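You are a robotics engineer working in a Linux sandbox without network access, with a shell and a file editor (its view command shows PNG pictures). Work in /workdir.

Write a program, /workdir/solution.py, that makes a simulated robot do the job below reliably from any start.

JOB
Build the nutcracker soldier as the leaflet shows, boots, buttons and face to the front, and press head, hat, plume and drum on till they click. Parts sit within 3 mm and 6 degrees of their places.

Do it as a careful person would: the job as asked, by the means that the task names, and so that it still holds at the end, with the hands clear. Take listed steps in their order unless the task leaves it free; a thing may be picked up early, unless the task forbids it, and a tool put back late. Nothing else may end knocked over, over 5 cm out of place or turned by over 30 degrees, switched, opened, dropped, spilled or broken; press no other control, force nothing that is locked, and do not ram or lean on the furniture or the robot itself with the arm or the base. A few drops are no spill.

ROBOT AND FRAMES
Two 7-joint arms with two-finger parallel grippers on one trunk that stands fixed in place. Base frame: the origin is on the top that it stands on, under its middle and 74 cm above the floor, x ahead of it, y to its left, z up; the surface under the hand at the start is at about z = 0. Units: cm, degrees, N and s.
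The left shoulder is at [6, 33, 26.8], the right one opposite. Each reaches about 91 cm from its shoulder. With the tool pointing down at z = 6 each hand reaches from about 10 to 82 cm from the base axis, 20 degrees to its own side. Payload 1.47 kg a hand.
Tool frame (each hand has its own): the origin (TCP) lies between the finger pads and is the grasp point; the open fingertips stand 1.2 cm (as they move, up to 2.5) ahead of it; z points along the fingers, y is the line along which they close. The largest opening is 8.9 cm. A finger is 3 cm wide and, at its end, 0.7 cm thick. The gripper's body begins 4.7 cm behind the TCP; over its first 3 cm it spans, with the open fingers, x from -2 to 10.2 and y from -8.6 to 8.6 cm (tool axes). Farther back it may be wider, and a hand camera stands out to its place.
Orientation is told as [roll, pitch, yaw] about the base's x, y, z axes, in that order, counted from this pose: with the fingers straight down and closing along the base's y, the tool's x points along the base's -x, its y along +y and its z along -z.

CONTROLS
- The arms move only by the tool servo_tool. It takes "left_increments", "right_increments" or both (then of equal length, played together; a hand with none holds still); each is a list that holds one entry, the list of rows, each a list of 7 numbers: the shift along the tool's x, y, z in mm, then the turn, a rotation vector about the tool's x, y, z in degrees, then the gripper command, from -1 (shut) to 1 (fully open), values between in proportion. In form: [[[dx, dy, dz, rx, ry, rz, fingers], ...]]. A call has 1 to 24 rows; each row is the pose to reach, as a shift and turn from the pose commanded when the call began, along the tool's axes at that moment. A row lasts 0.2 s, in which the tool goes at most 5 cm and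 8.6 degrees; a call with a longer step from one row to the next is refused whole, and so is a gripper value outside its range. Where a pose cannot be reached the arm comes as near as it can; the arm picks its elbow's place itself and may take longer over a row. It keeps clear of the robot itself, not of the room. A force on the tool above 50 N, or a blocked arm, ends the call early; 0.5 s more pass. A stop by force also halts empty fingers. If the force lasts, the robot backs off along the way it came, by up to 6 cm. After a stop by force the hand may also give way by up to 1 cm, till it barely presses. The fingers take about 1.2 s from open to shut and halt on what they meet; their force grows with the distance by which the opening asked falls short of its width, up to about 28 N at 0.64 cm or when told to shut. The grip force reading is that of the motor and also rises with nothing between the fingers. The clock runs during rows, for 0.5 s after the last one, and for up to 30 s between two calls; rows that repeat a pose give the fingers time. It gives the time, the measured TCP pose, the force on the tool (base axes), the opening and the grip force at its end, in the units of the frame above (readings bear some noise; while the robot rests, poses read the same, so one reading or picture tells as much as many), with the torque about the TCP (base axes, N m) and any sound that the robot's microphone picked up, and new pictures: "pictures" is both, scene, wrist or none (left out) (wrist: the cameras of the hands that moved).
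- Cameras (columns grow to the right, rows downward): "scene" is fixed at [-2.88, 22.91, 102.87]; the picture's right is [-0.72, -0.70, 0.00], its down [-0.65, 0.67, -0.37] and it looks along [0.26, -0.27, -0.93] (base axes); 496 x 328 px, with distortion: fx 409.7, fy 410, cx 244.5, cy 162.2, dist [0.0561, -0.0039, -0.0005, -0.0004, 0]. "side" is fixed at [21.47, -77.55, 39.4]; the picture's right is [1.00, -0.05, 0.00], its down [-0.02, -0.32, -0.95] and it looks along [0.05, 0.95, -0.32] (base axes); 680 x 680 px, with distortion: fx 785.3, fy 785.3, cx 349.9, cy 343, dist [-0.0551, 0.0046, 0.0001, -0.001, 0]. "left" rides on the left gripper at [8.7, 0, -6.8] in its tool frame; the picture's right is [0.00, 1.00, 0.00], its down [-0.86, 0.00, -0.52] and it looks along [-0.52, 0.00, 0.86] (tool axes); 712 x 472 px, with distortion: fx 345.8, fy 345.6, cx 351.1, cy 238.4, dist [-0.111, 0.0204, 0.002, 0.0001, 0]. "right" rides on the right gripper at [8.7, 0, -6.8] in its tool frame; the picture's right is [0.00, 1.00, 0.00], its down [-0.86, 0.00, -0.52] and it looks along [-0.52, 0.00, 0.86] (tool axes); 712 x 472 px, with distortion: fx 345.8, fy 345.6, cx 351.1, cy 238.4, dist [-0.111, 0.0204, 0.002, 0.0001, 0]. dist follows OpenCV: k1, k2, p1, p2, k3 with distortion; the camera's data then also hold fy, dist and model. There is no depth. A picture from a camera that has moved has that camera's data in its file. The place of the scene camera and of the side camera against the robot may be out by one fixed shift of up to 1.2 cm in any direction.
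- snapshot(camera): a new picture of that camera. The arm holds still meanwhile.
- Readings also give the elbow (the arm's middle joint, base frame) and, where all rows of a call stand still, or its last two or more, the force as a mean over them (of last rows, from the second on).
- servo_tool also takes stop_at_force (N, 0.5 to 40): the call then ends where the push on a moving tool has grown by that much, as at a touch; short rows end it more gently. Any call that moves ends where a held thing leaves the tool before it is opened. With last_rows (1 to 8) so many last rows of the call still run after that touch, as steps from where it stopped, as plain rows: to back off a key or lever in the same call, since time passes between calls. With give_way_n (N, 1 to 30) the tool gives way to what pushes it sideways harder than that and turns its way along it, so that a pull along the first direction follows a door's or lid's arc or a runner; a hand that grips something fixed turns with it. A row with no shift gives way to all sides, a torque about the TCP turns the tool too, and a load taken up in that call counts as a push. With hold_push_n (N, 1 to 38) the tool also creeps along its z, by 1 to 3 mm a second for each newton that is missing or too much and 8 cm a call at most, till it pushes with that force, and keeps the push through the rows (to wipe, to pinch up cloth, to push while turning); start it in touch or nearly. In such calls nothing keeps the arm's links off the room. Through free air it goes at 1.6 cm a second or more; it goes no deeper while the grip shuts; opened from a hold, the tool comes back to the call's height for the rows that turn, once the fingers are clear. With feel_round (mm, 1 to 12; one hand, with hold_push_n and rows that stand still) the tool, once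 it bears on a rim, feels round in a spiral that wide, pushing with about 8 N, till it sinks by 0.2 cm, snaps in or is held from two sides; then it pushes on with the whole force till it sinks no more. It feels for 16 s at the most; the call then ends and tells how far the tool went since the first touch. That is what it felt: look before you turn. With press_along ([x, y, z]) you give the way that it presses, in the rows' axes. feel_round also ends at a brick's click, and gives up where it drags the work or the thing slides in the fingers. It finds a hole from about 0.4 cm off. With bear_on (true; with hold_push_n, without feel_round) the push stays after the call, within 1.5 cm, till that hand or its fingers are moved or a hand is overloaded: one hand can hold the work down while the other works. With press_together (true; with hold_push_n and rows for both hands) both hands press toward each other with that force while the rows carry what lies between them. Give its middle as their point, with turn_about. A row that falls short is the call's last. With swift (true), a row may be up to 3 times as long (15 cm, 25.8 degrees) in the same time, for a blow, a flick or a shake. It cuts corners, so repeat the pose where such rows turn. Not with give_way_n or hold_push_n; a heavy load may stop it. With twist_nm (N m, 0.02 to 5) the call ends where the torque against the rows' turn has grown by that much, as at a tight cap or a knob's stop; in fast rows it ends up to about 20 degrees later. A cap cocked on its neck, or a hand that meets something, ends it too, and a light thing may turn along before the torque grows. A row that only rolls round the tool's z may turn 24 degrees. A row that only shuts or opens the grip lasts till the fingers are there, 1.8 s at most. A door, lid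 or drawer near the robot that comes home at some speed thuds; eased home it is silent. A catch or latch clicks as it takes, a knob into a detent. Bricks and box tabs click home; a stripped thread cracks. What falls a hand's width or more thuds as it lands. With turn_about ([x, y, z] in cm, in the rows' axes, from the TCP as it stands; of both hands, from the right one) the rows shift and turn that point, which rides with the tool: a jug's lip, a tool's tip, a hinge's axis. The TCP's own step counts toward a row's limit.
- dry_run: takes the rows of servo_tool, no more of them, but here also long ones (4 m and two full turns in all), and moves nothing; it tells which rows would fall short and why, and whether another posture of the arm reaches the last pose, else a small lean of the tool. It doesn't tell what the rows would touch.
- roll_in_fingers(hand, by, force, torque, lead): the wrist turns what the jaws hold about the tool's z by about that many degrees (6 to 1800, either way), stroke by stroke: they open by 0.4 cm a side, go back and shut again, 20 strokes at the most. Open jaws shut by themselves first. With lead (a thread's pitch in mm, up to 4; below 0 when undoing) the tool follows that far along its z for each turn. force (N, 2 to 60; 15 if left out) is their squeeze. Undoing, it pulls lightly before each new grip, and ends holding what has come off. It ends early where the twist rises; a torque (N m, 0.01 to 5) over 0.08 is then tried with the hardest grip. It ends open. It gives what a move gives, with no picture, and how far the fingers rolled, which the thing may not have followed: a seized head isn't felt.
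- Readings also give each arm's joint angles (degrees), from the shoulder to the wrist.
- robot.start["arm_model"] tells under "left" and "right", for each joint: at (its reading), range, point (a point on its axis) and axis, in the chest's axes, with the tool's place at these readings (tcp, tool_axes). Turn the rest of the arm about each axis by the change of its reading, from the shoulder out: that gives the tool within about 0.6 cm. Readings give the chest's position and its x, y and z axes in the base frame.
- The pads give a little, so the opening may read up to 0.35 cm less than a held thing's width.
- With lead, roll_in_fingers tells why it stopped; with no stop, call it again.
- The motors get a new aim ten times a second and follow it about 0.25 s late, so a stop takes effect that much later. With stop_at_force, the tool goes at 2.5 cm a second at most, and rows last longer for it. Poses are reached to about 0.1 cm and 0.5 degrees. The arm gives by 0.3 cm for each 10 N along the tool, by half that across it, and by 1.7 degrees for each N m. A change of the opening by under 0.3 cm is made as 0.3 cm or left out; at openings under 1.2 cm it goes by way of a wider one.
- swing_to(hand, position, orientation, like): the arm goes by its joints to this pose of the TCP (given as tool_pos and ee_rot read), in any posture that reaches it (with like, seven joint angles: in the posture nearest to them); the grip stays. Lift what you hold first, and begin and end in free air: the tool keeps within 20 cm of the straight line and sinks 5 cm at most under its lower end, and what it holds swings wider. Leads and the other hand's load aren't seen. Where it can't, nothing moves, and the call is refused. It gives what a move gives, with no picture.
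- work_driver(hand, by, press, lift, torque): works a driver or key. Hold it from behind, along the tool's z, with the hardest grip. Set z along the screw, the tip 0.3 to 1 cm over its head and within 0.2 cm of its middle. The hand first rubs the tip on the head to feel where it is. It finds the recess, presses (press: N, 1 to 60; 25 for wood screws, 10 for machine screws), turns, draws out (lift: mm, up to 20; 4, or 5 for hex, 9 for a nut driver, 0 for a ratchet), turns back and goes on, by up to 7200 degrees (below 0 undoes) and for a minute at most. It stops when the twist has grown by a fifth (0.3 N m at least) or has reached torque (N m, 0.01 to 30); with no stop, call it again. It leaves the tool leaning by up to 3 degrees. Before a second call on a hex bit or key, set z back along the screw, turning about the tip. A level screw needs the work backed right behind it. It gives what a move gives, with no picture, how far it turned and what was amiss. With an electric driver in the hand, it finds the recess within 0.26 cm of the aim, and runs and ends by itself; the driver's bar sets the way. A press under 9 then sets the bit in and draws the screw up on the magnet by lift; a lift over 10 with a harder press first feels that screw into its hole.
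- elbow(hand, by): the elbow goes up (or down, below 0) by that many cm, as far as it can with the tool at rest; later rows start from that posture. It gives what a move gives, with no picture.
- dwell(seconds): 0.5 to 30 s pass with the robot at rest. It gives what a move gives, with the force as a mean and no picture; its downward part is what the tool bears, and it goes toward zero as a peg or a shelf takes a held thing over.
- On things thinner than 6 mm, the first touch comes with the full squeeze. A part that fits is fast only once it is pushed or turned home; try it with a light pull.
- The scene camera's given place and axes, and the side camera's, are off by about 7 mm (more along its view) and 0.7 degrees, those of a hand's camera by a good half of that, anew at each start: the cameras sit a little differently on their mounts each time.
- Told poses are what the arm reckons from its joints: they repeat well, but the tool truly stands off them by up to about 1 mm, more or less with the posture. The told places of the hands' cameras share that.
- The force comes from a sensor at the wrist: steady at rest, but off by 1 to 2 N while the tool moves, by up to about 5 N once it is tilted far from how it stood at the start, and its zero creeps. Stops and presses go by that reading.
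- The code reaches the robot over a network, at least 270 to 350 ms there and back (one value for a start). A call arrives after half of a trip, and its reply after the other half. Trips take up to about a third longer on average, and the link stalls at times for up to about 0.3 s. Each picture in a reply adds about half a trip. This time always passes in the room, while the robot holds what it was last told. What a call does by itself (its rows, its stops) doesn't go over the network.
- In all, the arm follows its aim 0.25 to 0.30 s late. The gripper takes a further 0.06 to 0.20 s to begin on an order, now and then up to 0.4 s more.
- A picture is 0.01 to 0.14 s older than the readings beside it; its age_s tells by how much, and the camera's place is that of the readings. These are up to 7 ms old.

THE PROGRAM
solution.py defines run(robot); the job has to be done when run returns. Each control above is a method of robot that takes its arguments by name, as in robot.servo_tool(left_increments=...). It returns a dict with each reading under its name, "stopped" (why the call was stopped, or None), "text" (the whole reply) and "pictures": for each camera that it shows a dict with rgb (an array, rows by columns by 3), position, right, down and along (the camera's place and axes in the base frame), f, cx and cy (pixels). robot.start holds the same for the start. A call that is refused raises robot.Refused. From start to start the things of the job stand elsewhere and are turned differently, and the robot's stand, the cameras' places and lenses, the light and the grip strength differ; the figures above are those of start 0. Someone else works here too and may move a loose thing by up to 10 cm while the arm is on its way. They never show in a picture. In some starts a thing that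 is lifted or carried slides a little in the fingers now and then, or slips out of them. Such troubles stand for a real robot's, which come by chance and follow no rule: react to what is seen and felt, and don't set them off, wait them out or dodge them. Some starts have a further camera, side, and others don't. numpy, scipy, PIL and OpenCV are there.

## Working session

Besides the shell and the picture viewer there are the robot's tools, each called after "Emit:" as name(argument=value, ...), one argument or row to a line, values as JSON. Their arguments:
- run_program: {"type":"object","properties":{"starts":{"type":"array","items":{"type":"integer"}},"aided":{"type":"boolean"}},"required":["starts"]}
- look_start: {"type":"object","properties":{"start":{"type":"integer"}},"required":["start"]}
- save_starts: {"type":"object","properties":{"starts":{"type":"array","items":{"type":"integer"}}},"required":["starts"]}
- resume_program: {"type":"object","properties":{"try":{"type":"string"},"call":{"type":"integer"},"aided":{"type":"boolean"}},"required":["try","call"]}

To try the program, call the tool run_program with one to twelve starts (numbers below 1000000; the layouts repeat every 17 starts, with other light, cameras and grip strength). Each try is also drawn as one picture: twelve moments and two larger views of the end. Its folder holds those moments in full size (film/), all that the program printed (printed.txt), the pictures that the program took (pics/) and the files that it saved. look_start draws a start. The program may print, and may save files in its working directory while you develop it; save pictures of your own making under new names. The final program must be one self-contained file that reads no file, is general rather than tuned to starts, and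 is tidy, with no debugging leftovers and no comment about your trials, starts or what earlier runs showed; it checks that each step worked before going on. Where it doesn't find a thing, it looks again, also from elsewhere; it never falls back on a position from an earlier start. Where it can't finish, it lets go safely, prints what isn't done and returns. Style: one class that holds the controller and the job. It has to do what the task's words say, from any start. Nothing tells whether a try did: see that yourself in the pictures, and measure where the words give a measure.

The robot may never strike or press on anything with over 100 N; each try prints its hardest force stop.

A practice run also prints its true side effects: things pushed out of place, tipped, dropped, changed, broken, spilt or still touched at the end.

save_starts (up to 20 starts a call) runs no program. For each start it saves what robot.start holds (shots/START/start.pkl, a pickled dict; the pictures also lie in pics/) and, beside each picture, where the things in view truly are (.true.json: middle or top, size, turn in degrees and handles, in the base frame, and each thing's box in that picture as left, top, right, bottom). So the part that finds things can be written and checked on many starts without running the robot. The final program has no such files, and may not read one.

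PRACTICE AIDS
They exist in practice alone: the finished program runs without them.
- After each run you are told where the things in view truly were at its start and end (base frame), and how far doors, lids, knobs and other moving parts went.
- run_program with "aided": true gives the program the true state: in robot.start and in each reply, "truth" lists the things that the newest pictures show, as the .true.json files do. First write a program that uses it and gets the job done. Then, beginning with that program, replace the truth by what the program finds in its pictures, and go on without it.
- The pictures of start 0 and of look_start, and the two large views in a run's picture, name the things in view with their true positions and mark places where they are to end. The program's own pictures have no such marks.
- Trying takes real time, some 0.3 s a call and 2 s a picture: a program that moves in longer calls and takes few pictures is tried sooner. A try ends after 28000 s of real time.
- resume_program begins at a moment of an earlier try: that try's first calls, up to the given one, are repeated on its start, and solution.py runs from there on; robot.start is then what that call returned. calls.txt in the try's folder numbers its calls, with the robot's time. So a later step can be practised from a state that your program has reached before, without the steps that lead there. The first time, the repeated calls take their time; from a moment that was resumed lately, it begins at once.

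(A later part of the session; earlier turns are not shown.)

```bash
cd /workdir/dev; cat p4_job.py
```

```text
    # ------------------------------------------------------------------- keeping track

    def picture(self, hand):
        if hand not in self.state.get("pictures", {}):
            self.state = {**self.state, "pictures": self.call("snapshot", camera=hand)["pictures"]}
        return self.view_from(hand, self.state["pictures"][hand])

    def observe(self, hand):
        """Takes in this hand's newest picture, and notes things that have left their places."""
        view = self.picture(hand)
        self.backdrop([view])
        gain = (view.costs[TABLE] - np.take_along_axis(view.costs, view.behind[None], 0)[0]).clip(-3, 3)
        shown = [(view.owner == number) & ~np.isin(view.behind, (WHITE, SKIN)) for number in range(len(THINGS))]
        for thing, cells in zip(self.things.values(), shown):
            if not (thing.hand or thing.seat or thing.name in REGIONS) and cells.sum() > 250:
                thing.lost |= gain[cells].mean(dtype=float) < -0.5 and self.has_moved(thing, view)
        return view

    def has_moved(self, thing, view):
        """Whether the view shows that a thing is gone from its place, or lies beside it."""
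        self.backdrop([view], skip=[thing.name])
        steps = 0.4 * np.array(list(product(range(-8, 9), range(-8, 9), [0])))
        merit, shown = self.likeness(thing.shape, moved_by([thing.pose] * len(steps), steps), [view], 3)
        near = np.abs(steps).max(1) < 0.5
        area = shown[near].mean()
        if area < 100 or merit[near].max() > max(-0.3 * area, merit.max() - 0.4 * area):
            return False
        return merit.max() > 0.3 * area or self.edges_shown(thing, view) < 0.4

    def edges_shown(self, thing, view):
        """The share of a thing's edges that the view shows where they are expected."""
        pose = thing.pose
        share = self.fit([Record(things=[thing], frame=pose, slack=(0.1, 0.1, 0.1, 1, 1, 3))], [view], (4, 2))[0]
        thing.pose = pose
        return share

    def refind(self, thing, views, within):
        """Gives a lost thing its likeliest pose round its place; tells whether that can be trusted."""
        middle = self.middle(thing)[:2].clip(*np.transpose(WHOLE_TABLE))
        region = [(max(low, at - within), min(high, at + within)) for (low, high), at in zip(WHOLE_TABLE, middle)]
        self.backdrop(views, skip=[other.name for other in self.stack(thing) + self.lost_things()])
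        poses = self.guesses(thing, views, region)
        if not thing.shape.tilts:
            poses = poses[:1] @ spins(Z, [0, 180])
            poses = poses[[np.argmin(gap(thing.pose, poses)[1])]]
        return self.choose(thing, poses, views)

    def look_for(self, thing, views, within):
        """Looks for a lost thing in the views, and then closely if it has fallen or is in doubt."""
        last, rack = thing.pose, self.things["rack"]
        self.backdrop(views)
        if not rack.lost:
            self.fit([self.at_rest(rack)], views, (6, 3))
        found = self.refind(thing, views, within)
        self.note('refind', thing.name, found, self.middle(thing), '%.0f' % angle_between(thing.pose[:3, 2], Z))
        if thing.kind in STEPS and not (found and thing.pose[2, 2] > 0.97 and gap(last, thing.pose)[0] < 3):
            close = self.views_of(self.middle(thing), self.all_round(), 50, 21)
            views = close + views[:8 * (len(close) < 3)]
            found = self.refind(thing, views, 4.0)
            self.note('closely', thing.name, found, len(close), self.middle(thing), '%.0f' % angle_between(thing.pose[:3, 2], Z))
        thing.lost, thing.views, thing.studied = not found, list(views), False
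        if thing.lost:
            self.shift_stack(thing, last)
            return
        for seat in self.free_seats(thing):
            if np.linalg.norm(self.goal(seat)[:3, 3] - thing.pose[:3, 3]) < 0.8 and thing.pose[2, 2] > 0.97:
                thing.seat, thing.fault = seat, 1.0

    @staticmethod
    def middle(thing):
        return transform(thing.pose, (0, 0, thing.shape.height / 2))

    def lost_things(self):
        return [thing for thing in self.things.values() if thing.lost]

    def views_of(self, target, headings, slope=55, distance=26, hands=HANDS):
        """Pictures of a place from these headings, by the loaded hand or else the handier one."""
        views = []
        hands = [hand for hand in HANDS if self.load(hand)] or hands
        for heading in headings:
            plans = []
            for hand in hands:
                poses, grid = self.viewpoints(hand, target, heading + np.arange(-45, 46, 15),
                                              (slope, slope + 15), (distance, distance + 5, distance + 12))
                balls = self.carried_balls(hand)
                costs = np.abs(grid - [heading, slope, distance]) @ [1 / 30, 1 / 15, 1 / 6] + self.parked(hand)
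                costs[self.room(poses, balls, enough=2.0) < 1.5] = np.inf
                plans.append(self.cheapest(hand, poses[:, None], costs, balls, self.parked_balls(OTHER[hand])))
            plan = min(filter(None, plans), key=lambda each: each.cost, default=None)
            if plan and plan.cost < MARGINAL and self.park(OTHER[plan.hand]) and self.travel(plan.hand, plan, "wrist"):
                views.append(self.observe(plan.hand))
        return views

    def all_round(self):
        return self.random.uniform(0, 120) + np.array([0, 120, 240])

    def recover(self):
        """Finds lost things again, near their last places or anywhere on the table; tells if it did."""
        self.empty_hands()
        for _ in range(3):
            for thing in self.lost_things():
                views = self.views_of(thing.pose[:3, 3] * [1, 1, 0], self.all_round())
                if len(views) > 1:
                    self.look_for(thing, views, 13.0)
            views = self.survey() if self.lost_things() else []
            for thing in self.lost_things():
                self.look_for(thing, views, np.inf)
        return not self.lost_things()

    def facing(self, thing):
        """The heading along which a camera looks at a thing's marks."""
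        toward = thing.pose[:3, :3] @ (0.6 * Z - thing.shape.front[0])
        return np.degrees(np.arctan2(toward[1], toward[0]))

    def study(self, thing):
        """Measures closely which way a loose part is turned, from where its marks show."""
        close = []
        for _ in range(3 * bool(thing.shape.marks)):
            before = thing.pose
            views = self.views_of(transform(before, (0, 0, thing.shape.marks.points[:, 2].mean())),
                                  self.facing(thing) + np.array([-35, 35]), 40, 18)
            thing.lost |= any(self.has_moved(thing, view) for view in views)
            if thing.lost:
                return
            close += views
            thing.views = list(close) if len(close) > 1 else thing.views + views
            self.fit([self.at_rest(thing)], thing.views, (6, 3))
            self.find_spin(thing, thing.views, self.at_rest)
            if gap(before, thing.pose)[1] < 30:
                break
        thing.studied = True

    def inspect(self, thing, view):
        """Corrects a part's pose with a close view, or notes that it is not there."""
        thing.lost |= not thing.seat and self.has_moved(thing, view)
        if not thing.lost:
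            thing.views = thing.views[-7:] + [view]
            self.fit([self.at_rest(thing)], thing.views, (4, 2))

    def held(self, thing, slack=TAKEN):
        """A held part, with its slack across the pads, along the closing line and along its axis."""
        tool, axis = self.tool(thing.hand), thing.pose[:3, 2]
        pads = transform(tool, (0, 0, fingertip(thing.shape.width) - 1.2))
        middle = thing.pose[:3, 3] + axis * (axis @ (pads - thing.pose[:3, 3]))
        across = unit(np.cross(tool[:3, 1], axis))
        return Record(things=[thing], frame=frame(across, np.cross(axis, across), axis, middle), slack=slack)

    def measure_grip(self, thing):
        """Measures how a part that was just taken sits in the fingers, which may have rolled it."""
        view = self.picture(thing.hand)
        self.backdrop([view])
        self.fit([self.held(thing, TAKEN * [1, 1, 1, 1, 1, 0.01])], [view], (6, 3))
        if self.find_spin(thing, [view], self.held) > 0.6:
            thing.taken = inverse(self.tool(thing.hand)) @ thing.pose
        self.note('grip', untwist(inverse(thing.grip) @ thing.taken))
        self.check_grip(thing, view)

    def check_grip(self, thing, view):
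        """Measures whether a part has slid in the fingers, unless other things hide much of it."""
        tool, shown = self.tool(thing.hand), []
        for skip in (THINGS, [thing.name]):
            self.backdrop([view], skip)
            shown.append(self.likeness(thing.shape, thing.pose[None], [view])[1][0])
        if shown[1] < 0.7 * shown[0]:
            self.note('hidden', '%.2f' % (shown[1] / shown[0]))
            return
        before = thing.pose = tool @ thing.taken
        firm, pivot = self.held(thing, FIRM), self.held(thing).frame
        share = self.fit([firm], [view], (4, 3, 2))[0]
        thing.grip = inverse(tool) @ thing.pose
        self.note('firm', '%.2f %.0f' % (share, firm.score), untwist(inverse(thing.taken) @ thing.grip))
        for pose in self.slipped_poses(thing, before, pivot, view, shown[1]) if share < 0.85 else ():
            thing.pose = pose
            loose = self.held(thing, SLIPPED)
            found = self.fit([loose], [view], (6, 3, 2))[0]
            if found > max(share + 0.12, 0.6) and loose.score > firm.score + 10:
                self.note('SLID', '%.2f %.0f' % (found, loose.score), untwist(inverse(before) @ thing.pose))
                thing.grip = thing.taken = inverse(tool) @ thing.pose
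                share, firm = found, loose
            if share > 0.65:
                break
        thing.pose = tool @ thing.grip

    def slipped_poses(self, thing, before, pivot, view, shown):
        """Where a held part may have slid: to where its colours show, or just along its axis."""
        for scales in ((1.0, 0.4, 0.15), (3.0, 1.5, 0.6, 0.2)):
            steps = np.zeros(6)
            for scale in scales:
                steps = steps + np.insert(self.random.normal(size=(200, 6)), 0, 0, axis=0) * SLIPPED * scale
                poses = np.array([pivot @ twist(step) @ inverse(pivot) @ before for step in steps])
                merit, area = self.likeness(thing.shape, poses, [view], 2)
                best = np.argmax(merit / (area + 0.3 * shown + 1) - 0.02 * np.sum((steps / SLIPPED / scales[0]) ** 2, 1))
                steps = steps[best]
            yield poses[best]
        for along in (-0.3, 0.3, -0.6, 0.6, -0.9, 0.9, -1.2, -1.5, -1.8):
            yield before @ shift(z=along)

    def check_base(self, seat, view):
        """Measures where the base of a seat stands; tells whether it was seen.

        From above the figure hides its plinth, so there it is only shifted, not turned.
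        """
        base = self.things[seat.base]
        if not base.seat:
            return self.fit([self.at_rest(base)], [view], (8, 4, 2))[0] > 0.35
        shares = [self.fit([Record(things=self.stack(thing), frame=base.pose, slack=(give, give, 0.004, 0.02, 0.02, 0.02))],
                           [view], reaches)[0]
                  for thing, give, reaches in ((self.things["plinth"], 0.2, (8, 4)), (base, 0.05, (4, 2)))]
        self.note('base', np.array(shares))
        return max(shares) > 0.3

    def survey_views(self, hand, stations):
        views = []
        self.park(OTHER[hand])
        for x, y, heading in stations:
            pose = shift(x, y, 36) @ turn(Z, heading) @ TOOL_DOWN
            plan = self.cheapest(hand, pose[None, None], np.zeros(1), self.carried_balls(hand),
                                 self.robot_balls(OTHER[hand]))
            if plan and self.travel(hand, plan, "wrist"):
                views.append(self.picture(hand))
        return views

    def survey(self):
        """Pictures of the whole table, from each hand in turn."""
        stations = np.array([(24, 14, 0), (28, 24, 90), (32, 22, 180), (28, 32, 270)])
        return self.survey_views("left", stations) + self.survey_views("right", stations * [1, -1, -1])

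    # --------------------------------------------------------------- planning a transfer

    def goal(self, seat):
        return self.things[seat.base].pose @ seat.offset if seat.base else seat.offset

    def way_out(self, seat):
        return self.goal(seat)[:3, :3] @ seat.way if seat.base else Z

    def tightness(self, tools, thing, wider, least):
        """A cost for each tool pose (..., 4, 4) by the room round a hand that opens at a part."""
        width = thing.shape.width
        closed = hand_balls(width)
        balls = np.vstack([hand_balls(width + wider), closed[closed[:, 2] > fingertip(width) - 0.5]])
        room = self.room(tools, balls, skip=[thing.name])
        return np.where(room > least, np.maximum(0.9 - room, 0) + 5 * np.maximum(0.25 - room, 0), np.inf)

    def pick_paths(self, thing, tools):
        """For grasps (n, 4, 4): look from above, come in along the fingers, grip and lift."""
        balls = hand_balls(thing.shape.width + thing.gape)
        back = tools @ shift(z=-7.0)
        lowest = (transform(back, balls[:, :3])[..., 2] - balls[:, 3]).min(-1)
        look = moved_by(back, np.outer(np.maximum(11 - lowest, 0.5), Z))
        return np.stack([look, back, tools @ shift(z=-3.0), tools, moved_by(tools, 4 * Z)], 1)

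    def place_paths(self, seat, tools):
        """For the tool's poses (n, 4, 4) at a seat: look, hover, push home and draw back."""
        goal = self.goal(seat)
        way = self.way_out(seat)
        outward = unit((goal[:3, 3] - transform(self.things["plinth"].pose, (0, 0.8, 0))) * [1, 1, 0])
        aside = 1.2 * outward * (seat.base == "plinth" and abs(seat.offset[0, 3]) > 1)
        hover = moved_by(tools, (seat.depth + 0.4) * way)
        look = moved_by(hover, 2.4 * Z + aside + 4.0 * way * [1, 1, 0])
        return np.stack([look, hover, tools, tools @ shift(z=-6.0)], 1)

    def path_costs(self, hand, thing, paths, wider):
        """What it costs this arm to follow paths (n, k, 4, 4) while the other one is parked."""
        balls = hand_balls(thing.shape.width + wider)
        cost = np.full(len(paths), np.inf)
        clear = self.room(densify(paths, 3.5, 15.0), balls, skip=[thing.name]).min(1) > 0.05
        if clear.any():
            cost[clear] = self.assess(hand, paths[clear], balls, self.parked_balls(OTHER[hand]))[0]
        for failed_hand, tool in self.failures:
            distance, angle = gap(tool, paths[:, -2])
            cost += 4.0 * (failed_hand == hand) * (distance < 2) * (angle < 20)
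        return np.where(cost < MARGINAL + 7, cost, np.inf)

    def plan_transfer(self, thing, seats):
        """The best hand, grasp and seat for a part, or None if no single grasp will do."""
        if not seats:
            return None
        grasps, own = grasp_choices(thing.shape, thing.pose)
        poses = [thing.pose] + [self.goal(seat) for seat in seats]
        costs, usable = np.full((len(poses),) + own.shape, np.inf), np.isfinite(own)
        costs[0][usable] = own[usable] + self.tightness(poses[0] @ grasps[usable], thing, thing.gape, 0.12)
        usable = np.isfinite(costs[0])
        index, pairs, twirls = np.arange(costs.size).reshape(costs.shape), [], []
        for stage, seat in enumerate(seats, 1):
            free = seat.any_spin or (thing.shape.turns_freely and seat.base)
            wanted = np.broadcast_to(usable.any(1, keepdims=True), own.shape) if free else usable
            costs[stage][wanted] = self.tightness(poses[stage] @ grasps[wanted], thing, RELEASE, 0.12)
            twirls += [(stage, twirl) for twirl in range(len(AZIMUTHS) if free else 1)]
        for stage, twirl in twirls:
            both = np.stack([index[0], np.roll(index[stage], twirl, axis=1)], -1)
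            best = costs.ravel()[both].sum(-1).argmin(-1)
            pairs.append(np.take_along_axis(both, best[..., None, None], 2).reshape(-1, 2))
        pairs = np.vstack(pairs)
        pairs = pairs[np.isfinite(costs.ravel()[pairs].sum(1))]
        strain = np.full((2, costs.size), np.nan)
        resting_hand = np.array([[0.4 * self.parked(hand)] for hand in HANDS])
        while len(pairs):
            total = (costs.ravel() + np.nan_to_num(strain, nan=0.5, posinf=np.inf))[:, pairs].sum(2) + resting_hand
            side, best = np.unravel_index(total.argmin(), total.shape)
            if np.isinf(total[side, best]):
                break
            if not np.isnan(strain[side, pairs[best]]).any():
                return Record(hand=HANDS[side], cost=total[side, best], seat=seats[pairs[best, 1] // own.size - 1],
                              grasp=grasps.reshape(-1, 4, 4)[pairs[best, 0]], gape=thing.gape)
            queue = pairs[np.argsort(total[side])[:np.isfinite(total[side]).sum()]].ravel()
            queue = np.array(list(dict.fromkeys(queue[np.isnan(strain[side, queue])]))[:48])
            for stage in np.unique(queue // own.size):
                some = queue[queue // own.size == stage]
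                tools = poses[stage] @ grasps.reshape(-1, 4, 4)[some % own.size]
                paths = self.place_paths(seats[stage - 1], tools) if stage else self.pick_paths(thing, tools)
                strain[side, some] = self.path_costs(HANDS[side], thing, paths, RELEASE if stage else thing.gape)
        return None

    def open_spots(self, thing):
        """The freest place of the table on either side of the robot."""
        places = np.stack(np.meshgrid(np.arange(16, 46, 2), np.arange(-24, 37, 2), [2.0]), -1).reshape(-1, 3)
        room = distance_to(self.obstacles([thing.name]) + STAND, places, 15.0) - 0.05 * np.abs(places[:, 0] - 28)
        best = [np.argmax(room - 100 * (side * places[:, 1] < 0)) for side in (1, -1)]
        return [shift(*places[k, :2]) for k in best if room[k] > thing.shape.height / 2 + 2]

    def stands(self, thing):
        """Seats in which a part can stand upright to be gripped anew: the rack, or the table."""
        if thing.kind not in RACK_HOLES:
            return [seat_on(None, spot, 0.3, any_spin=True) for spot in self.open_spots(thing)]
        y, z = RACK_HOLES[thing.kind]
        seats = [seat_on("rack", shift(x, y, z), RACK_TOP - z, any_spin=True) for x in (-3, 3)]
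        mouths = np.array([transform(self.goal(seat), (0, 0, seat.depth + 1)) for seat in seats])
        return [seat for seat, room in zip(seats, distance_to(self.obstacles(["rack"]), mouths)) if room > 2.5]

    def beds(self, thing):
        """Seats in which a part that has fallen is laid down again in the open, at any heading."""
        spin = np.degrees(np.arctan2(*thing.pose[2, :2]))
        poses = resting(thing.shape, np.array([(0, 0, 0, tilt, spin) for tilt in range(75, 106)], float))
        lying = poses[transform(poses, (0, 0, thing.shape.height / 2))[:, 2].argmin()]
        return [seat_on(None, spot @ heading @ lying, 0.3, any_spin=thing.kind not in RACK_HOLES)
                for spot in self.open_spots(thing) for heading in spins(Z, np.arange(0, 360, 45))]

    def plan_from(self, thing, pose, seats):
        """What it would cost to take a part from this pose to one of the seats."""
        actual, thing.pose = thing.pose, pose
        plan = self.plan_transfer(thing, seats)
        thing.pose = actual
        return plan.cost if plan else np.inf

    def plan_step(self, thing, seats):
        """The next transfer of a part: to one of its seats, or to where it can be gripped anew."""
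        plans = [self.plan_transfer(thing, seats)]
        if plans[0] and plans[0].cost < 5.5:
            return plans[0]
        stands = self.stands(thing)
        plans.append(self.plan_transfer(thing, stands))
        if plans[1]:
            plans[1].cost += 3.5
        if thing.pose[2, 2] < 0.97 and all(not plan or plan.cost > MARGINAL for plan in plans):
            for bed in self.beds(thing):
                plans.append(self.plan_transfer(thing, [bed]))
                if plans[-1]:
                    plans[-1].cost += min(self.plan_from(thing, bed.offset, seats),
                                          self.plan_from(thing, bed.offset, stands) + 3.5)
        return min((plan for plan in plans if plan and np.isfinite(plan.cost)),
                   key=lambda plan: plan.cost, default=None)

    def first_of(self, parts, seats):
        """Which of two like parts goes first, and into which seat, so that both go most easily."""
        if len(parts) == 1:
            return parts[0], seats
        options = []
        for (first, second), (mine, other) in product((parts, parts[::-1]), (seats, seats[::-1])):
            actual, cost = first.pose, min(self.plan_from(first, first.pose, [mine]), 9)
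            if cost == 9 and not self.plan_transfer(first, self.stands(first)):
                cost = 20
            first.pose = self.goal(mine)
            options.append((cost + min(self.plan_from(second, second.pose, [other]), 9), first, [mine]))
            first.pose = actual
        return min(options, key=lambda option: option[0])[1:]
```

```bash
cd /workdir/dev; cat p2_motion.py | sed -n 1,407p
```

```text
    # ------------------------------------------------------------------ arm kinematics

    def read_arm(self, hand):
        """The arm's joints and a cover of balls for its links, from the told model."""
        start = self.robot.start
        model = start["arm_model"][hand]
        chest = frame(*start["chest axes"], start["chest position"])
        point = transform(chest, model["point"])
        axis = unit(np.array(model["axis"]) @ chest[:3, :3].T)
        tool = chest @ frame(*model["tool_axes"], model["tcp"])
        tool[:3, :3] = Rotation.from_matrix(tool[:3, :3]).as_matrix()
        forearm = unit(axis[4] * np.sign(axis[4] @ (point[4] - point[3])))
        aside = axis * np.sign(axis[0, 2])
        cover = [(0, point[1] + out * aside[1], 5.4) for out in (0.0, 4.5, 9.2)]
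        cover += [(1, point[1] + share * (point[2] - point[1]) + out * aside[1], 5.4) for share, out in
                  ((0.2, 9.2), (0.38, 6.5), (0.45, 0.0), (0.65, 0.0), (0.85, 0.0))]
        cover += [(2, point[3] + out * aside[3], 5.4) for out in (0.0, -4.5, -8.8)]
        cover += [(3, point[4] - back * forearm + out * aside[3], 5.0) for back, out in
                  ((30, -8.0), (26, -3.0), (21, 0.0), (16, 0.0))]
        cover += [(4, point[4] - back * forearm + out * aside[5], radius) for back, out, radius in
                  ((11, -2.5, 4.6), (7, -6.5, 4.0), (0, -6.5, 4.6), (0, -2.0, 4.6), (0, 2.0, 4.6))]
        cover += [(5, point[6] - back * tool[:3, 2], 4.5) for back in (5.5, 10.0)]
        link, centre, radius = map(np.array, zip(*cover))
        skew = np.cross(axis[:, None], -np.eye(3))
        return Record(at=np.array(model["at"]), limits=np.array(model["range"]).T, point=point,
                      axis=axis, skew=skew, tool=tool, link=link, centre=centre, radius=radius)

    def links(self, hand, joints):
        """How each link has moved (n, 7, 4, 4) from the told model, for postures (n, 7)."""
        arm = self.arms[hand]
        angle = np.radians(joints - arm.at)[..., None, None]
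        spin = np.eye(3) + np.sin(angle) * arm.skew + (1 - np.cos(angle)) * (arm.skew @ arm.skew)
        moved = np.zeros(joints.shape + (4, 4))
        moved[..., :3, :3] = spin
        moved[..., :3, 3] = arm.point - (spin @ arm.point[..., None])[..., 0]
        moved[..., 3, 3] = 1
        for k in range(1, 7):
            moved[:, k] = moved[:, k - 1] @ moved[:, k]
        return moved

    def arm_balls(self, hand, joints):
        arm = self.arms[hand]
        moved = self.links(hand, joints)[:, arm.link]
        return (moved[..., :3, :3] @ arm.centre[..., None])[..., 0] + moved[..., :3, 3]

    def solve_arm(self, hand, goals, joints, rounds):
        """Least joint motion from these postures to the goals; gives postures and misses."""
        arm = self.arms[hand]
        for _ in range(rounds):
            moved = self.links(hand, joints)
            tool = moved[:, 6] @ arm.tool
            axis = (moved[..., :3, :3] @ arm.axis[..., None])[..., 0]
            point = (moved[..., :3, :3] @ arm.point[..., None])[..., 0] + moved[..., :3, 3]
            rates = np.concatenate([np.cross(axis, tool[:, None, :3, 3] - point), 20 * axis], -1)
            spin = 0.5 * np.cross(tool[:, :3, :3], goals[:, :3, :3], axis=1).sum(-1)
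            miss = np.concatenate([goals[:, :3, 3] - tool[:, :3, 3], 20 * spin], -1)
            gram = np.swapaxes(rates, 1, 2) @ rates + 0.5 * np.eye(6)
            step = np.degrees(rates @ np.linalg.solve(gram, miss[..., None]))[..., 0]
            joints = joints + step / np.maximum(np.abs(step).max(1, keepdims=True) / 30, 1)
        flipped = np.einsum("nij,nij->n", tool[:, :3, :3], goals[:, :3, :3]) < 2
        return joints, np.linalg.norm(miss, axis=1) + 10 * flipped

    def postures(self, hand, goals):
        """Several postures for each goal (n, k, 7), with the elbow swung to either side."""
        arm = self.arms[hand]
        swings = np.array([0.0, -30.0, 30.0, -60.0, 60.0])
        goals = np.repeat(goals, len(swings), 0)
        wrist = goals[:, :3, 3] - 20 * goals[:, :3, 2] - arm.point[0]
        sense = np.sign(arm.axis[0, 2])
        swing = np.tile(swings, len(goals) // len(swings))
        joints = np.tile([0.0, -10.0, 0.0, 110.0, 0.0, 80.0, 0.0], (len(goals), 1))
        joints[:, 0] = sense * np.degrees(np.arctan2(wrist[:, 1], wrist[:, 0])) + swing
        joints[:, 2] = -0.6 * swing
        left_over = inverse(self.links(hand, joints)[:, 6] @ arm.tool) @ goals
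        roll = np.arctan2(left_over[:, 1, 0] - left_over[:, 0, 1], left_over[:, 0, 0] + left_over[:, 1, 1])
        joints[:, 6] = np.degrees(roll) * np.sign(arm.axis[6] @ arm.tool[:3, 2])
        joints, _ = self.solve_arm(hand, goals, joints, 14)
        return wrap(joints).reshape(-1, len(swings), 7)

    # ------------------------------------------------------------------------ planning

    def obstacles(self, skip=()):
        leaflet = self.things["leaflet"].pose
        solids = [SIDE_WALL] + ([] if leaflet is None else placed([BACK_WALL], shift(leaflet[0, 3])))
        for thing in self.things.values():
            if thing.pose is not None and not thing.hand and thing.name not in skip:
                solids += placed(thing.shape.bounds, thing.pose)
        return solids

    def robot_balls(self, hand):
        """Balls (n, 4) that cover this arm as it stands, with its hand and load."""
        arm, load = self.arms[hand], self.load(hand)
        balls = hand_balls(self.opening(hand))
        if load:
            balls = np.vstack([balls, self.load_balls(load, load.grip)])
        return np.vstack([
            np.column_stack([self.arm_balls(hand, self.joints(hand)[None])[0], arm.radius]),
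            np.column_stack([transform(self.tool(hand), balls[:, :3]), balls[:, 3]])])

    def parked_balls(self, hand):
        return np.column_stack([self.arm_balls(hand, PARKED[None])[0], self.arms[hand].radius])

    @staticmethod
    def load_balls(thing, grip):
        balls = thing.shape.balls
        return np.column_stack([transform(grip, balls[:, :3]), balls[:, 3]])

    def room(self, tools, balls, skip=(), avoid=None, enough=1.0):
        """Least room round balls (n, 4) that ride on each of the tool poses (..., 4, 4)."""
        obstacles, horizon = self.obstacles(skip), balls[:, 3].max() + enough

        def measure(some):
            points = transform(some, balls[:, :3])
            room = np.minimum(distance_to(obstacles, points, horizon), points[..., 2])
            room = np.minimum(room, distance_to(STAND, points, horizon + SELF_MARGIN) - SELF_MARGIN)
            if avoid is not None:
                room = np.minimum(room, self.room_beside(points, avoid) - 2.0)
            return (room - balls[:, 3]).min(-1)

        return in_chunks(measure, tools.reshape(-1, 4, 4), 500).reshape(tools.shape[:-2])

    @staticmethod
    def room_beside(points, balls):
        flat = points.reshape(-1, 3)
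        outside = np.maximum(flat.min(0, initial=1e9) - balls[:, :3], balls[:, :3] - flat.max(0, initial=-1e9))
        balls = balls[outside.max(1) < balls[:, 3] + 10]
        room = in_chunks(lambda some: (cdist(some, balls[:, :3]) - balls[:, 3]).min(1, initial=10.0), flat, 5000)
        return room.reshape(points.shape[:-1])

    def strain(self, hand, joints, tools, avoid):
        """A cost for each posture (n, 7), infinite where it is out of range or collides."""
        arm = self.arms[hand]
        slack = np.minimum(joints - arm.limits[0], arm.limits[1] - joints).min(1)
        centres = self.arm_balls(hand, joints)
        outer, radius = centres[:, arm.link > 1], arm.radius[arm.link > 1]
        room = np.minimum(distance_to(self.obstacles() + STAND, outer), outer[..., 2])
        room = np.minimum(room, self.room_beside(outer, avoid))
        room = (room - radius).min(1) - ARM_MARGIN
        ends = transform(tools, [(0, 0, 0), (0, 0, -9), (9.5, 0, -8), (0, 0, -17), (0, 0, -25)])
        folded = np.linalg.norm(ends[:, :, None] - centres[:, None, arm.link < 2], axis=-1)
        room = np.minimum(room, (folded - [[9], [12], [9.5], [11], [11]]).min((1, 2)))
        cost = (np.maximum(20 - slack, 0) / 10 + np.maximum(3 - room, 0) / 3
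                + (joints[:, 2] / 70) ** 2 + (joints[:, 4] / 110) ** 2
                + np.maximum(np.abs(joints[:, 3] - 102) - 52, 0) / 12)
        return np.where((slack > 1) & (room > -0.7), cost + MARGINAL * ((slack < 3) | (room < 0)), np.inf)

    def follow(self, hand, paths, joints, avoid):
        """Follows dense paths (n, k, 4, 4) from postures (n, 7); gives costs and end postures."""
        cost, joints = np.zeros(len(paths)), joints.copy()
        for k in range(paths.shape[1]):
            alive = np.flatnonzero(np.isfinite(cost))
            if not len(alive):
                break
            reached, miss = self.solve_arm(hand, paths[alive, k], joints[alive], 3)
            smooth = (miss < 0.3) & (np.abs(reached - joints[alive]).max(1) < 35)
            here = np.where(smooth, self.strain(hand, reached, paths[alive, k], avoid), np.inf)
            cost[alive] = np.maximum(cost[alive], here)
            joints[alive] = reached
        return cost, joints

    def overhead(self, tools, balls, inward):
        """Poses at travelling height from which the tool poses (n, 4, 4) are come down to."""
        lowest = (transform(tools, balls[:, :3])[..., 2] - balls[:, 3]).min(-1)
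        rise = np.maximum(TRAVEL_FLOOR - lowest, 0)
        above = tools.copy()
        above[:, 2, 3] += rise
        toward = np.array([30.0, 0.0]) - tools[:, :2, 3]
        above[:, :2, 3] += unit(toward) * np.minimum(
            inward * rise, np.linalg.norm(toward, axis=1))[:, None]
        return above

    def assess(self, hand, paths, balls, avoid):
        """For working paths (n, k, 4, 4): the cost, the pose to swing to and its posture."""
        count = len(paths)
        cost, entry, posture = np.full(count, np.inf), paths[:, 0].copy(), np.zeros((count, 7))
        seeds = self.postures(hand, paths[:, -1])
        owner = np.repeat(np.arange(count), seeds.shape[1])
        backward = densify(paths[:, ::-1], 4.0, 12.0)[owner]
        inner, joints = self.follow(hand, backward, seeds.reshape(-1, 7), avoid)
        for inward in (0.0, 0.6):
            open_ = np.flatnonzero(np.isfinite(inner) & (cost[owner] > MARGINAL))
            if not len(open_):
                break
            above = self.overhead(paths[:, 0], balls, inward)
            climb = densify(np.stack([paths[:, 0], above], 1), 3.0, 12.0)
            room, wanted = np.zeros(count), np.unique(owner[open_])
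            room[wanted] = self.room(climb[wanted], balls, avoid=avoid).min(1)
            open_ = open_[room[owner[open_]] > -0.2]
            outer, high = self.follow(hand, climb[owner[open_]], joints[open_], avoid)
            outer += MARGINAL * (room[owner[open_]] < 0.3)
            for k, total, found in zip(owner[open_], np.maximum(inner[open_], outer), high):
                if total < cost[k]:
                    cost[k], entry[k], posture[k] = total, above[k], found
        return cost, entry, posture

    # -------------------------------------------------------------------------- moving

    def tool(self, hand):
        pose = shift(*self.state[hand + "_tool_pos"])
        pose[:3, :3] = Rotation.from_euler("xyz", self.state[hand + "_ee_rot"], degrees=True).as_matrix()
        return pose @ TOOL_DOWN

    def joints(self, hand):
        return np.array(self.state[hand + "_joint angles"], float)

    def opening(self, hand):
        return float(self.state[hand + "_opening"])

    def force(self, hand):
        return np.array(self.state[hand + "_wrist_force"], float)

    def load(self, hand):
        return next((thing for thing in self.things.values() if thing.hand == hand), None)

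    def call(self, control, **arguments):
        """Runs a control, and keeps track of clicks and of what the hands hold."""
        reply = getattr(self.robot, control)(**arguments)
        if "left_tool_pos" in reply:
            self.state = reply
        self.snaps += any(sound in str(reply.get("heard")) for sound in ("snap", "click"))
        for thing in self.things.values():
            if thing.hand:
                self.shift_stack(thing, self.tool(thing.hand) @ thing.grip)
                if self.opening(thing.hand) < max(0.4 * thing.gripped, thing.gripped - 0.8):
                    self.note('DROPPED', thing.name)
                    self.dropped.append((thing.hand, thing))
                    thing.hand, thing.seat, thing.lost = None, None, True
                    thing.pose = shift(*thing.pose[:2, 3])
        return reply

    def servo(self, hand, poses, **options):
        """Runs rows through these poses, and keeps track of the pose that is commanded.

        The arm lands a little beside its aim each time, so the aim is known better than one
        reading tells it.
        """
        steps, before = inverse(self.aim[hand]) @ poses, self.force(hand)
        fingers = np.full((len(steps), 1), np.clip(2 * self.asked[hand] / FULL_OPENING - 1, -1, 1))
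        rows = np.hstack([10 * steps[:, :3, 3], rotation_vector(steps), fingers]).tolist()
        reply = self.call("servo_tool", **{hand + "_increments": [rows + rows[-1:]]}, **options)
        miss = untwist(inverse(poses[-1]) @ self.tool(hand))
        pushing = max(np.linalg.norm(before), np.linalg.norm(self.force(hand))) > 4
        astray = np.linalg.norm(miss * [1, 1, 1, 0.2, 0.2, 0.2]) > (1.6 if pushing else 0.35)
        if reply["stopped"] or astray or "hold_push_n" in options:
            self.aim[hand], self.landings[hand] = self.tool(hand), 1
        elif pushing:
            self.aim[hand] = poses[-1]
        else:
            self.landings[hand] += 1
            self.aim[hand] = poses[-1] @ twist(miss / min(self.landings[hand], 8))
        return reply

    def move(self, hand, waypoints, pace=4.4, pictures="none", **options):
        """Moves the tool in straight lines through the waypoints, 'pace' cm a row; tells if it got through."""
        poses = densify([self.aim[hand], *waypoints], pace, min(7.0, 4 * pace + 1))[1:]
        while len(poses):
            count = min(len(poses), 23, 1 + np.argmax(np.append(gap(poses[0], poses)[1], 180) > 150))
            now, poses = poses[:count], poses[count:]
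            reply = self.servo(hand, now, pictures="none" if len(poses) else pictures, **options)
            if reply["stopped"] or (len(poses) and not self.arrived(hand, now[-1])):
                return False
        return True

    def set_fingers(self, hand, opening):
        self.asked[hand] = opening
        self.servo(hand, self.aim[hand][None], pictures="none")

    def tools_at(self, hand, joints):
        return self.links(hand, joints)[:, 6] @ self.arms[hand].tool

    def swing(self, hand, posture):
        """Goes to a posture by the joints. Where that is refused, rows take the tool part of the way."""
        pose = self.tools_at(hand, posture[None])[0]
        angles = Rotation.from_matrix((pose @ TOOL_DOWN)[:3, :3]).as_euler("xyz", degrees=True)
        for share in (0.35, 0.5, 1.0):
            try:
                self.call("swing_to", hand=hand, position=pose[:3, 3].tolist(),
                          orientation=angles.tolist(), like=posture.tolist())
                break
            except self.robot.Refused:
                steps = np.outer(np.linspace(0, share, 9)[1:], posture - self.joints(hand))
                self.move(hand, self.tools_at(hand, self.joints(hand) + steps))
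        there = self.arrived(hand, pose)
        self.aim[hand], self.landings[hand] = (pose, 5) if there else (self.tool(hand), 1)
        return there

    def arrived(self, hand, pose):
        distance, angle = gap(self.tool(hand), pose)
        return distance < 0.3 and angle < 1.5

    def carried_balls(self, hand):
        balls, load = hand_balls(self.opening(hand)), self.load(hand)
        return np.vstack([balls, self.load_balls(load, load.grip)]) if load else balls

    def straight_route(self, hand, path, entry, avoid):
        """Waypoints to the path's start that need no change of posture, if there are any."""
        here, balls = self.tool(hand), self.carried_balls(hand)
        routes = [[path[0]]]
        for lift in (6.0, 14.0):
            height = max(here[2, 3], path[0][2, 3]) + lift
            routes.append([shift(z=height - here[2, 3]) @ here,
                           shift(z=height - path[0][2, 3]) @ path[0], path[0]])
        routes.append([self.overhead(here[None], balls, 0.0)[0], entry, path[0]])
        for route in routes:
            poses = densify([here, *route], 1.5, 6.0)
            room = self.room(poses, balls, avoid=avoid, enough=2.5)
            from_ends = np.minimum(*(np.linalg.norm(poses[:, :3, 3] - end[:3, 3], axis=1)
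                                     + 0.15 * gap(end, poses)[1] for end in (here, path[0])))
            if (room < np.minimum(min(room[0], room[-1], 0.6) - 0.15 + 0.2 * from_ends, 2.0)).any():
                continue
            dense = densify([here, *route, *path[1:]], 4.0, 12.0)[1:]
            cost = self.follow(hand, dense[None], self.joints(hand)[None], avoid)[0][0]
            if cost < 2.6:
                return route
        return None

    def climb(self, hand, avoid):
        """Takes the hand up to travelling height, by another way if the arm falls short."""
        balls, untried = self.carried_balls(hand), list(product(range(3), (0.0, 0.6)))

        def fault(route):
            poses = densify([here, *route], 2.0, 12.0)[1:]
            cost = self.follow(hand, poses[None], self.joints(hand)[None], avoid)[0][0]
            return 10 * max(-self.room(poses, balls, avoid=avoid).min(), 0) + (cost > MARGINAL) + np.isinf(cost)

        for _ in range(3):
            here = self.tool(hand)
            if self.overhead(here[None], balls, 0.0)[0][2, 3] < here[2, 3] + 1:
                return
            outward = unit((here[:3, 3] - self.arms[hand].point[0]) * [1, 1, 0])
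            firsts = np.array([here, here @ shift(z=-6.0), moved_by(here, 7 * (outward + Z))])
            routes = [[firsts[k], self.overhead(firsts[k, None], balls, inward)[0]] for k, inward in untried]
            best = int(np.argmin([fault(route) for route in routes]))
            self.move(hand, routes[best])
            del untried[best]

    def swing_room(self, hand, postures, avoid):
        """The least room round the hand and the arm on a swing through these postures."""
        joints = np.vstack([np.linspace(first, last, 3 + int(np.abs(last - first).max() / 6))
                            for first, last in zip(postures, postures[1:])])[1:-1]
        arm, tools = self.arms[hand], self.tools_at(hand, joints)
        centres = self.arm_balls(hand, joints)[:, arm.link > 1]
        room = np.minimum(self.room_beside(centres, avoid), distance_to(self.obstacles() + STAND, centres))
        return min(self.room(tools, self.carried_balls(hand), avoid=avoid, enough=3.0).min(),
                   (room - arm.radius[arm.link > 1]).min(), tools[:, 2, 3].min() - 20)

    def swing_over(self, hand, posture, avoid):
        """Changes posture at travelling height, in a higher or wider arc if need be."""
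        here = self.joints(hand)
        detours = [[]] + [[(here + posture) / 2 - [out, back, 0, up, 0, 0, 0]]
                          for out, back, up in ((0, 0, 20), (0, 15, 20), (25, 0, 25), (35, 15, 35), (0, 20, 50))]
        rooms = []
        for detour in detours:
            rooms.append(self.swing_room(hand, [here, *detour, posture], avoid))
            if rooms[-1] > 2:
                break
        return max(rooms) > 0 and all(self.swing(hand, each) for each in [*detours[np.argmax(rooms)], posture])

    def parked(self, hand):
        return np.abs(self.joints(hand) - PARKED)[:6].max() < 20

    def park(self, hand):
        """Takes an arm out of the other one's way; tells whether it is."""
        if not self.parked(hand):
            avoid = self.robot_balls(OTHER[hand])
            self.climb(hand, avoid)
            self.swing_over(hand, np.append(PARKED[:6], self.joints(hand)[6].clip(-160, 160)), avoid)
        return self.parked(hand)

    def travel(self, hand, plan, pictures="none"):
        """Brings the hand to the start of a planned path."""
        avoid = self.robot_balls(OTHER[hand])
        route = self.straight_route(hand, plan.path, plan.entry, avoid)
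        if route is None:
            self.climb(hand, avoid)
            if not self.swing_over(hand, plan.posture, avoid):
                return False
            route = [plan.path[0]]
        self.move(hand, route, pictures=pictures)
        return self.arrived(hand, plan.path[0])

    def cheapest(self, hand, paths, costs, balls, avoid, batch=24):
        """The best of these paths (n, k, 4, 4) that the arm can follow, or None."""
        best = None
        order = np.argsort(costs)
        order = order[np.isfinite(costs[order])]
        for first in range(0, min(len(order), 12 * batch), batch):
            some = order[first:first + batch]
            if best and costs[some[0]] + 0.5 > best.cost:
                break
            strain, entry, posture = self.assess(hand, paths[some], balls, avoid)
            k = np.argmin(strain + costs[some])
            if strain[k] + costs[some[k]] < (best.cost if best else np.inf):
                best = Record(hand=hand, index=some[k], path=paths[some[k]], entry=entry[k],
                              posture=posture[k], cost=strain[k] + costs[some[k]])
        return best

    def viewpoints(self, hand, target, headings, slopes, distances, raised=8.0):
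        """Tool poses from which the camera sees the target, a little above the fingers."""
        grid = np.stack(np.meshgrid(headings, slopes, distances, indexing="ij"), -1).reshape(-1, 3)
        poses = []
        for heading, slope, distance in grid:
            level = turn(Z, heading) @ frame(Y, Z, X, np.zeros(3))
            poses.append(shift(*target) @ level @ turn(X, slope) @ shift(z=-distance)
                         @ turn(X, -raised) @ inverse(self.mount[hand]))
        return np.array(poses), grid
```

```bash
cd /workdir/dev; cat dev.py e11.py e14.py res.py chk.py final.py stub.py; grep -n "def hand_balls" -A32 p0_head.py; grep -n "def fingertip" -A6 p0_head.py
```

```text
from core import *
import pickle,time,sys,os,glob,traceback,warnings; warnings.simplefilter('ignore')
np.set_printoptions(precision=2,suppress=True,linewidth=220)
ALLSEATS=[s for v in STEPS.values() for s in v]
class Dev(Builder):
    def __init__(s,robot):
        super().__init__(robot); s.log=open('log.pkl','wb'); s.first=robot.start; pickle.dump(('start',{k:v for k,v in robot.start.items() if k!='pictures'}),s.log); s.tag='survey'; s.n=0; s.out=open('notes.txt','w'); s.t0=time.time()
    def note(s,*a):
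        a=[x if not isinstance(x,tuple) else ' '.join(map(str,x)) for x in a]
        print('%d %.0f'%(s.n,s.state['clock']),s.tag,*a,file=s.out,flush=True)
    def call(s,control,**a):
        s.n+=1
        try: r=super().call(control,**a)
        except s.robot.Refused as e: s.note('REFUSED',control,e,{k:np.round(v,1) for k,v in a.items() if k in('position','orientation','like')}); raise
        pickle.dump((s.tag,dict(r,n=s.n,args=(control,a),belief={k:(t.pose,t.hand) for k,t in s.things.items()},mount=dict(s.mount))),s.log); s.log.flush()
        if r.get('stopped'): s.note('STOP',r['stopped'][:70] if 'as was asked' not in r['stopped'] else 'touch')
        if r.get('heard'): s.note('HEARD',r['heard'])
        return r
    def recover(s):
        s.empty_hands()
        if s.lost_things():
            s.note('recover',[t.name for t in s.lost_things()]); super().recover(); s.note('still lost',[t.name for t in s.lost_things()])
        return not s.lost_things()
    def checkpoint(s,tag):
        s.tag=tag
        T={k:{a:(v if a!='seat' or v is None else [i for i,x in enumerate(ALLSEATS) if x is v][0]) for a,v in vars(t).items() if a not in('shape','views')} for k,t in s.things.items()}
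        pickle.dump((T,s.mount,s.asked,s.aim),open('cp%d.pkl'%s.n,'wb'))
    def restore(s,folder,n):
        T,s.mount,s.asked,s.aim=pickle.load(open(f'{folder}/cp{n}.pkl','rb')); s.n=n
        for k,t in T.items():
            vars(s.things[k]).update(t,studied=False)
            if t['seat'] is not None: s.things[k].seat=ALLSEATS[t['seat']]
def run(robot,Dev=Dev):
    resumed=robot.start['clock']>0
    if resumed:
        folder,n=open('/workdir/dev/resume.txt').read().split(); folder='/workdir/runs/'+folder; now=robot.start
        b=Dev(Record(start=pickle.load(open(folder+'/start.pkl','rb')))); b.robot=robot; b.state=now; b.restore(folder,int(n)); pickle.dump(b.first,open('start.pkl','wb'))
    else: b=Dev(robot); pickle.dump(robot.start,open('start.pkl','wb'))
    try:
        if not resumed: b.look_round()
        b.build(); b.finish()
    except Exception: print(traceback.format_exc()[-900:])
    finally:
        import resource; print('real %.0f cpu %.0f mem %.0f'%(time.time()-b.t0,time.process_time(),resource.getrusage(0).ru_maxrss/1e3))
"""drop injection: a carried part is let fall in mid-carry, once per part with some chance"""
from dev import *
import dev
class E(Dev):
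    P=.45
    def __init__(s,robot):
        super().__init__(robot); s.rng=np.random.default_rng(int(abs(robot.start['left_tool_pos'][0]*1000))+SEED); s.done=set(); s.armed=None
    def measure_grip(s,t):
        super().measure_grip(t); s.armed=None
        if t.name not in s.done and s.rng.random()<s.P: s.armed=t; s.left=s.rng.uniform(3,35)
        s.done.add(t.name)
    def line_up(s,*a):
        s.armed=None; return super().line_up(*a)
    def call(s,control,**a):
        t=s.armed
        if t and t.hand and control=='servo_tool' and t.hand+'_increments' in a:
            h=t.hand; rows=np.array(a[h+'_increments'][0]); d=np.cumsum(np.linalg.norm(np.diff(np.vstack([[0,0,0],rows[:,:3]]),axis=0),axis=1))/10
            z=transform(s.aim[h],rows[:,:3]/10)[:,2]; hit=(d>s.left)|(z>24)
            if hit.any():
                k=hit.argmax(); rows=rows[:k+3]; rows[k:,6]=2*(t.shape.width+1.2)/FULL_OPENING-1; s.armed=None; s.note('INJECT',t.name,s.middle(t),'z %.0f'%z[k])
                rows=np.vstack([rows,rows[-1:],rows[-1:],rows[-1:]])[:24]
                super().call(control,**{h+'_increments':[rows.tolist()]},pictures='none')
                r=super().call(control,**{h+'_increments':[[[0,0,0,0,0,0,-1]]*4]},pictures=a.get('pictures','none')); r['stopped']='injected'
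                return r
            s.left-=d[-1]
        return super().call(control,**a)
SEED=0
def run(robot):
    import os
    dev.run(robot,E if int(os.getcwd().split('start')[-1])>=1000 else Dev)
"""plain starts: lean the staff on purpose after the build and let the program right it; >=1000: drop injection"""
from dev import *
import dev,e11
class L(Dev):
    tiltby=None
    def goal(s,seat):
        g=super().goal(seat)
        return g@s.tiltby if s.tiltby is not None and seat is STEPS['staff'][0] else g
    def measure(s,part,views):
        super().measure(part,views)
        if part.kind=='staff':
            s.note('TRUE staff',[(q['centre'],q['tilt']) for q in s.state.get('truth') or [] if 'staff' in q['name']])
    def build(s):
        super().build(); t=s.things['staff']; rng=np.random.default_rng(s.n)
        for k in range(3*bool(t.seat)):
            s.checkpoint('lean'); R=turn(Z,rng.uniform(0,360)); s.tiltby=R@turn(X,2.4)@inverse(R)
            s.stand_up(t); s.tiltby=None; t.corrections=0; s.call('dwell',seconds=20.0); s.audit(t)
            if s.needs_work(t): s.see_through(t,[t.seat])
            s.call('dwell',seconds=30.0); s.note('after 30 s'); s.audit(t)
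        super().build()
def run(robot):
    import os
    dev.run(robot,e11.E if int(os.getcwd().split('start')[-1])>=1000 else L)
"""final truth of a run, judged in the plinth's frame"""
from rp import *
def judge(run):
    L=loadp(run); T={}
    for t,r in L[1:]:
        seen={}
        for q in r.get('truth') or []: seen.setdefault(kind_of(q['name']),[]).append(q)
        for k,v in seen.items():
            if k and len(v)>=(2 if k in('leg','arm') else 1): T[k]=v
    P=T['plinth'][0]; F=shift(*P['centre'][:2])@turn(Z,P['yaw']); G={'plinth':F}; out=[]
    for k,seats in STEPS.items():
        for s in seats:
            G[k]=g=G[s.base]@s.offset; c=transform(g,[*OFF.get(k,(0,0)),SHAPES[k].height/2])
            q=min(T[k],key=lambda q:np.linalg.norm(c-q['centre'])); d=F[:3,:3].T@(q['centre']-c)
            y=0 if SHAPES[k].turns_freely else wrap(q['yaw']-np.degrees(np.arctan2(g[1,0],g[0,0])))
            if np.linalg.norm(d)>.17 or abs(y)>1.5 or q['tilt']>1: out.append('%s%s y%.0f t%.0f'%(k,np.round(d,1),y,q['tilt']))
    N=open(f'/workdir/runs/{run}/notes.txt').read()
    ev={w:N.count(w) for w in ('SLID','DROPPED','recover','put failed','take failed','gone','REFUSED','thud','snap') if N.count(w)}
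    print(run,'n%d t%.0f'%(L[-1][1]['n'],[r['clock'] for _,r in L[1:] if 'clock' in r][-1]),ev,'; '.join(out))
if __name__=='__main__':
    for a in sys.argv[1:]:
        for f in sorted(glob.glob(f'/workdir/runs/{a}*')): judge(os.path.basename(f))
"""stdin lines: start px py pyaw | leg x y yaw | leg | coat | arm | arm | staff x y | head x y yaw | hat x y | plume x y | drum x y"""
from rp import *
for line in sys.stdin:
    if not line.strip(): continue
    f=[list(map(float,p.split())) for p in line.split('|')]
    names=['leg','leg','coat','arm','arm','staff','head','hat','plume','drum']; T={}
    for k,v in zip(names,f[1:]): T.setdefault(k,[]).append(v)
    F=shift(*f[0][1:3])@turn(Z,f[0][3]); G={'plinth':F}; out=[]
    for k,seats in STEPS.items():
        for s in seats:
            G[k]=g=G[s.base]@s.offset; c=transform(g,[*OFF.get(k,(0,0)),SHAPES[k].height/2])
            q=min(T[k],key=lambda q:np.linalg.norm(c[:2]-q[:2])); d=np.linalg.norm(q[:2]-c[:2])
            y=wrap(q[2]-np.degrees(np.arctan2(g[1,0],g[0,0]))) if len(q)>2 else 0
            out.append('%s %.2f%s'%(k,d,'/%.0f'%y if len(q)>2 else ''))
    print(int(f[0][0]),' '.join(out))
"""core.py without its development notes -> final solution"""
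import ast,re,sys
src=open('/workdir/dev/core.py').read().split('\n'); drop=set()
for n in ast.walk(ast.parse('\n'.join(src))):
    if isinstance(n,ast.Expr) and isinstance(n.value,ast.Call) and isinstance(n.value.func,ast.Attribute) and n.value.func.attr in('note','checkpoint'):
        drop|=set(range(n.lineno-1,n.end_lineno))
out='\n'.join(l for i,l in enumerate(src) if i not in drop)
ast.parse(out); assert 'self.note' not in out and 'checkpoint' not in out
open(sys.argv[1] if len(sys.argv)>1 else '/workdir/solution.py','w').write(out)
print(len(out.split('\n')),'lines; longest',max(map(len,out.split('\n'))))
import sys
sys.path.insert(0,'/workdir/dev')
from dev import run
248:def hand_balls(opening):
249-    """Balls (x, y, z, radius) in the tool frame that cover a hand and the room it needs."""
250-    tip, half = fingertip(opening), opening / 2
251-    knuckle = np.array([half + 1.1, tip - 4.1])
252-    corner = np.array([np.interp(opening, [0, 4.5, 8.9], [4.4, 6.3, 7.7]),
253-                       np.interp(opening, [0, 4.5, 8.9], [-4.1, -4.8, -6.5])])
254-    finger = [(x, half + 0.33, tip - back, 0.36)
255-              for x in (-1.25, -0.42, 0.42, 1.25) for back in (0.33, 1.0, 1.8, 2.6, 3.4)]
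256-    finger += [(x, half + 0.8, tip - back, 0.65) for x in (-0.35, 0.35) for back in (1.5, 2.3, 3.1)]
257-    finger += [(x, knuckle[0] - 0.2, knuckle[1] - back, 0.85) for x in (-0.8, 0.8) for back in (0, 1.3)]
258-    finger += [(0, *(knuckle + share * (corner - knuckle)), 1.2) for share in (0.33, 0.66, 1.0)]
259-    body = [(x, y, -5.9, 1.3) for x in (-1.0, 0.4, 1.8) for y in (0.7, 2.2, 3.7)]
260-    body += [(0.3, 2.5, -8.0, 3.0), (0.2, 1.6, -11.0, 3.7), (0, 0.8, -14.0, 4.1),
261-             (0, 0.9, -17.0, 4.3), (-4.3, 0.7, -9.2, 1.9), (-4.3, 0.7, -10.8, 1.9),
262-             (9.5, 0, -8.0, 2.3), (7.2, 0, -9.9, 1.0), (5.3, 0, -11.0, 1.0)]
263-    side = np.vstack([finger, np.array(body) + [0, 0, 0, HAND_MARGIN]])
264-    return np.vstack([side, (side * [1, -1, 1, 1])[side[:, 1] > 0]])
265-
266-
267-def hand_solids(opening):
268-    """What a hand hides from a camera, in the tool frame."""
269-    tip, half = fingertip(opening), opening / 2
270-    solids = [block((-2.3, 3.1), (-5.2, 5.2), (-22, -4.5)), block((3, 11.4), (-2, 2), (-12, -9.5))]
271-    for side in (-1, 1):
272-        solids.append(block((-1.7, 1.7), sorted(side * np.array([half - 0.15, half + 0.9])), (tip - 4, tip + 0.2)))
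273-        solids.append(block((-1.1, 1.1), sorted(side * np.array([half, half + 1.5])), (tip - 4, tip - 0.7)))
274-        solids.append(block((-1.7, 1.7), sorted(side * np.array([half, half + 3.6])), (-6, tip - 3.1)))
275-    return solids
276-
277-
243:def fingertip(opening):
244-    """How far the fingertips stand ahead of the TCP: the fingers ride on swinging links."""
245-    return np.sqrt(5.47 ** 2 - (opening / 2 - 0.95) ** 2) - 3.0
246-
247-
248-def hand_balls(opening):
249-    """Balls (x, y, z, radius) in the tool frame that cover a hand and the room it needs."""
```

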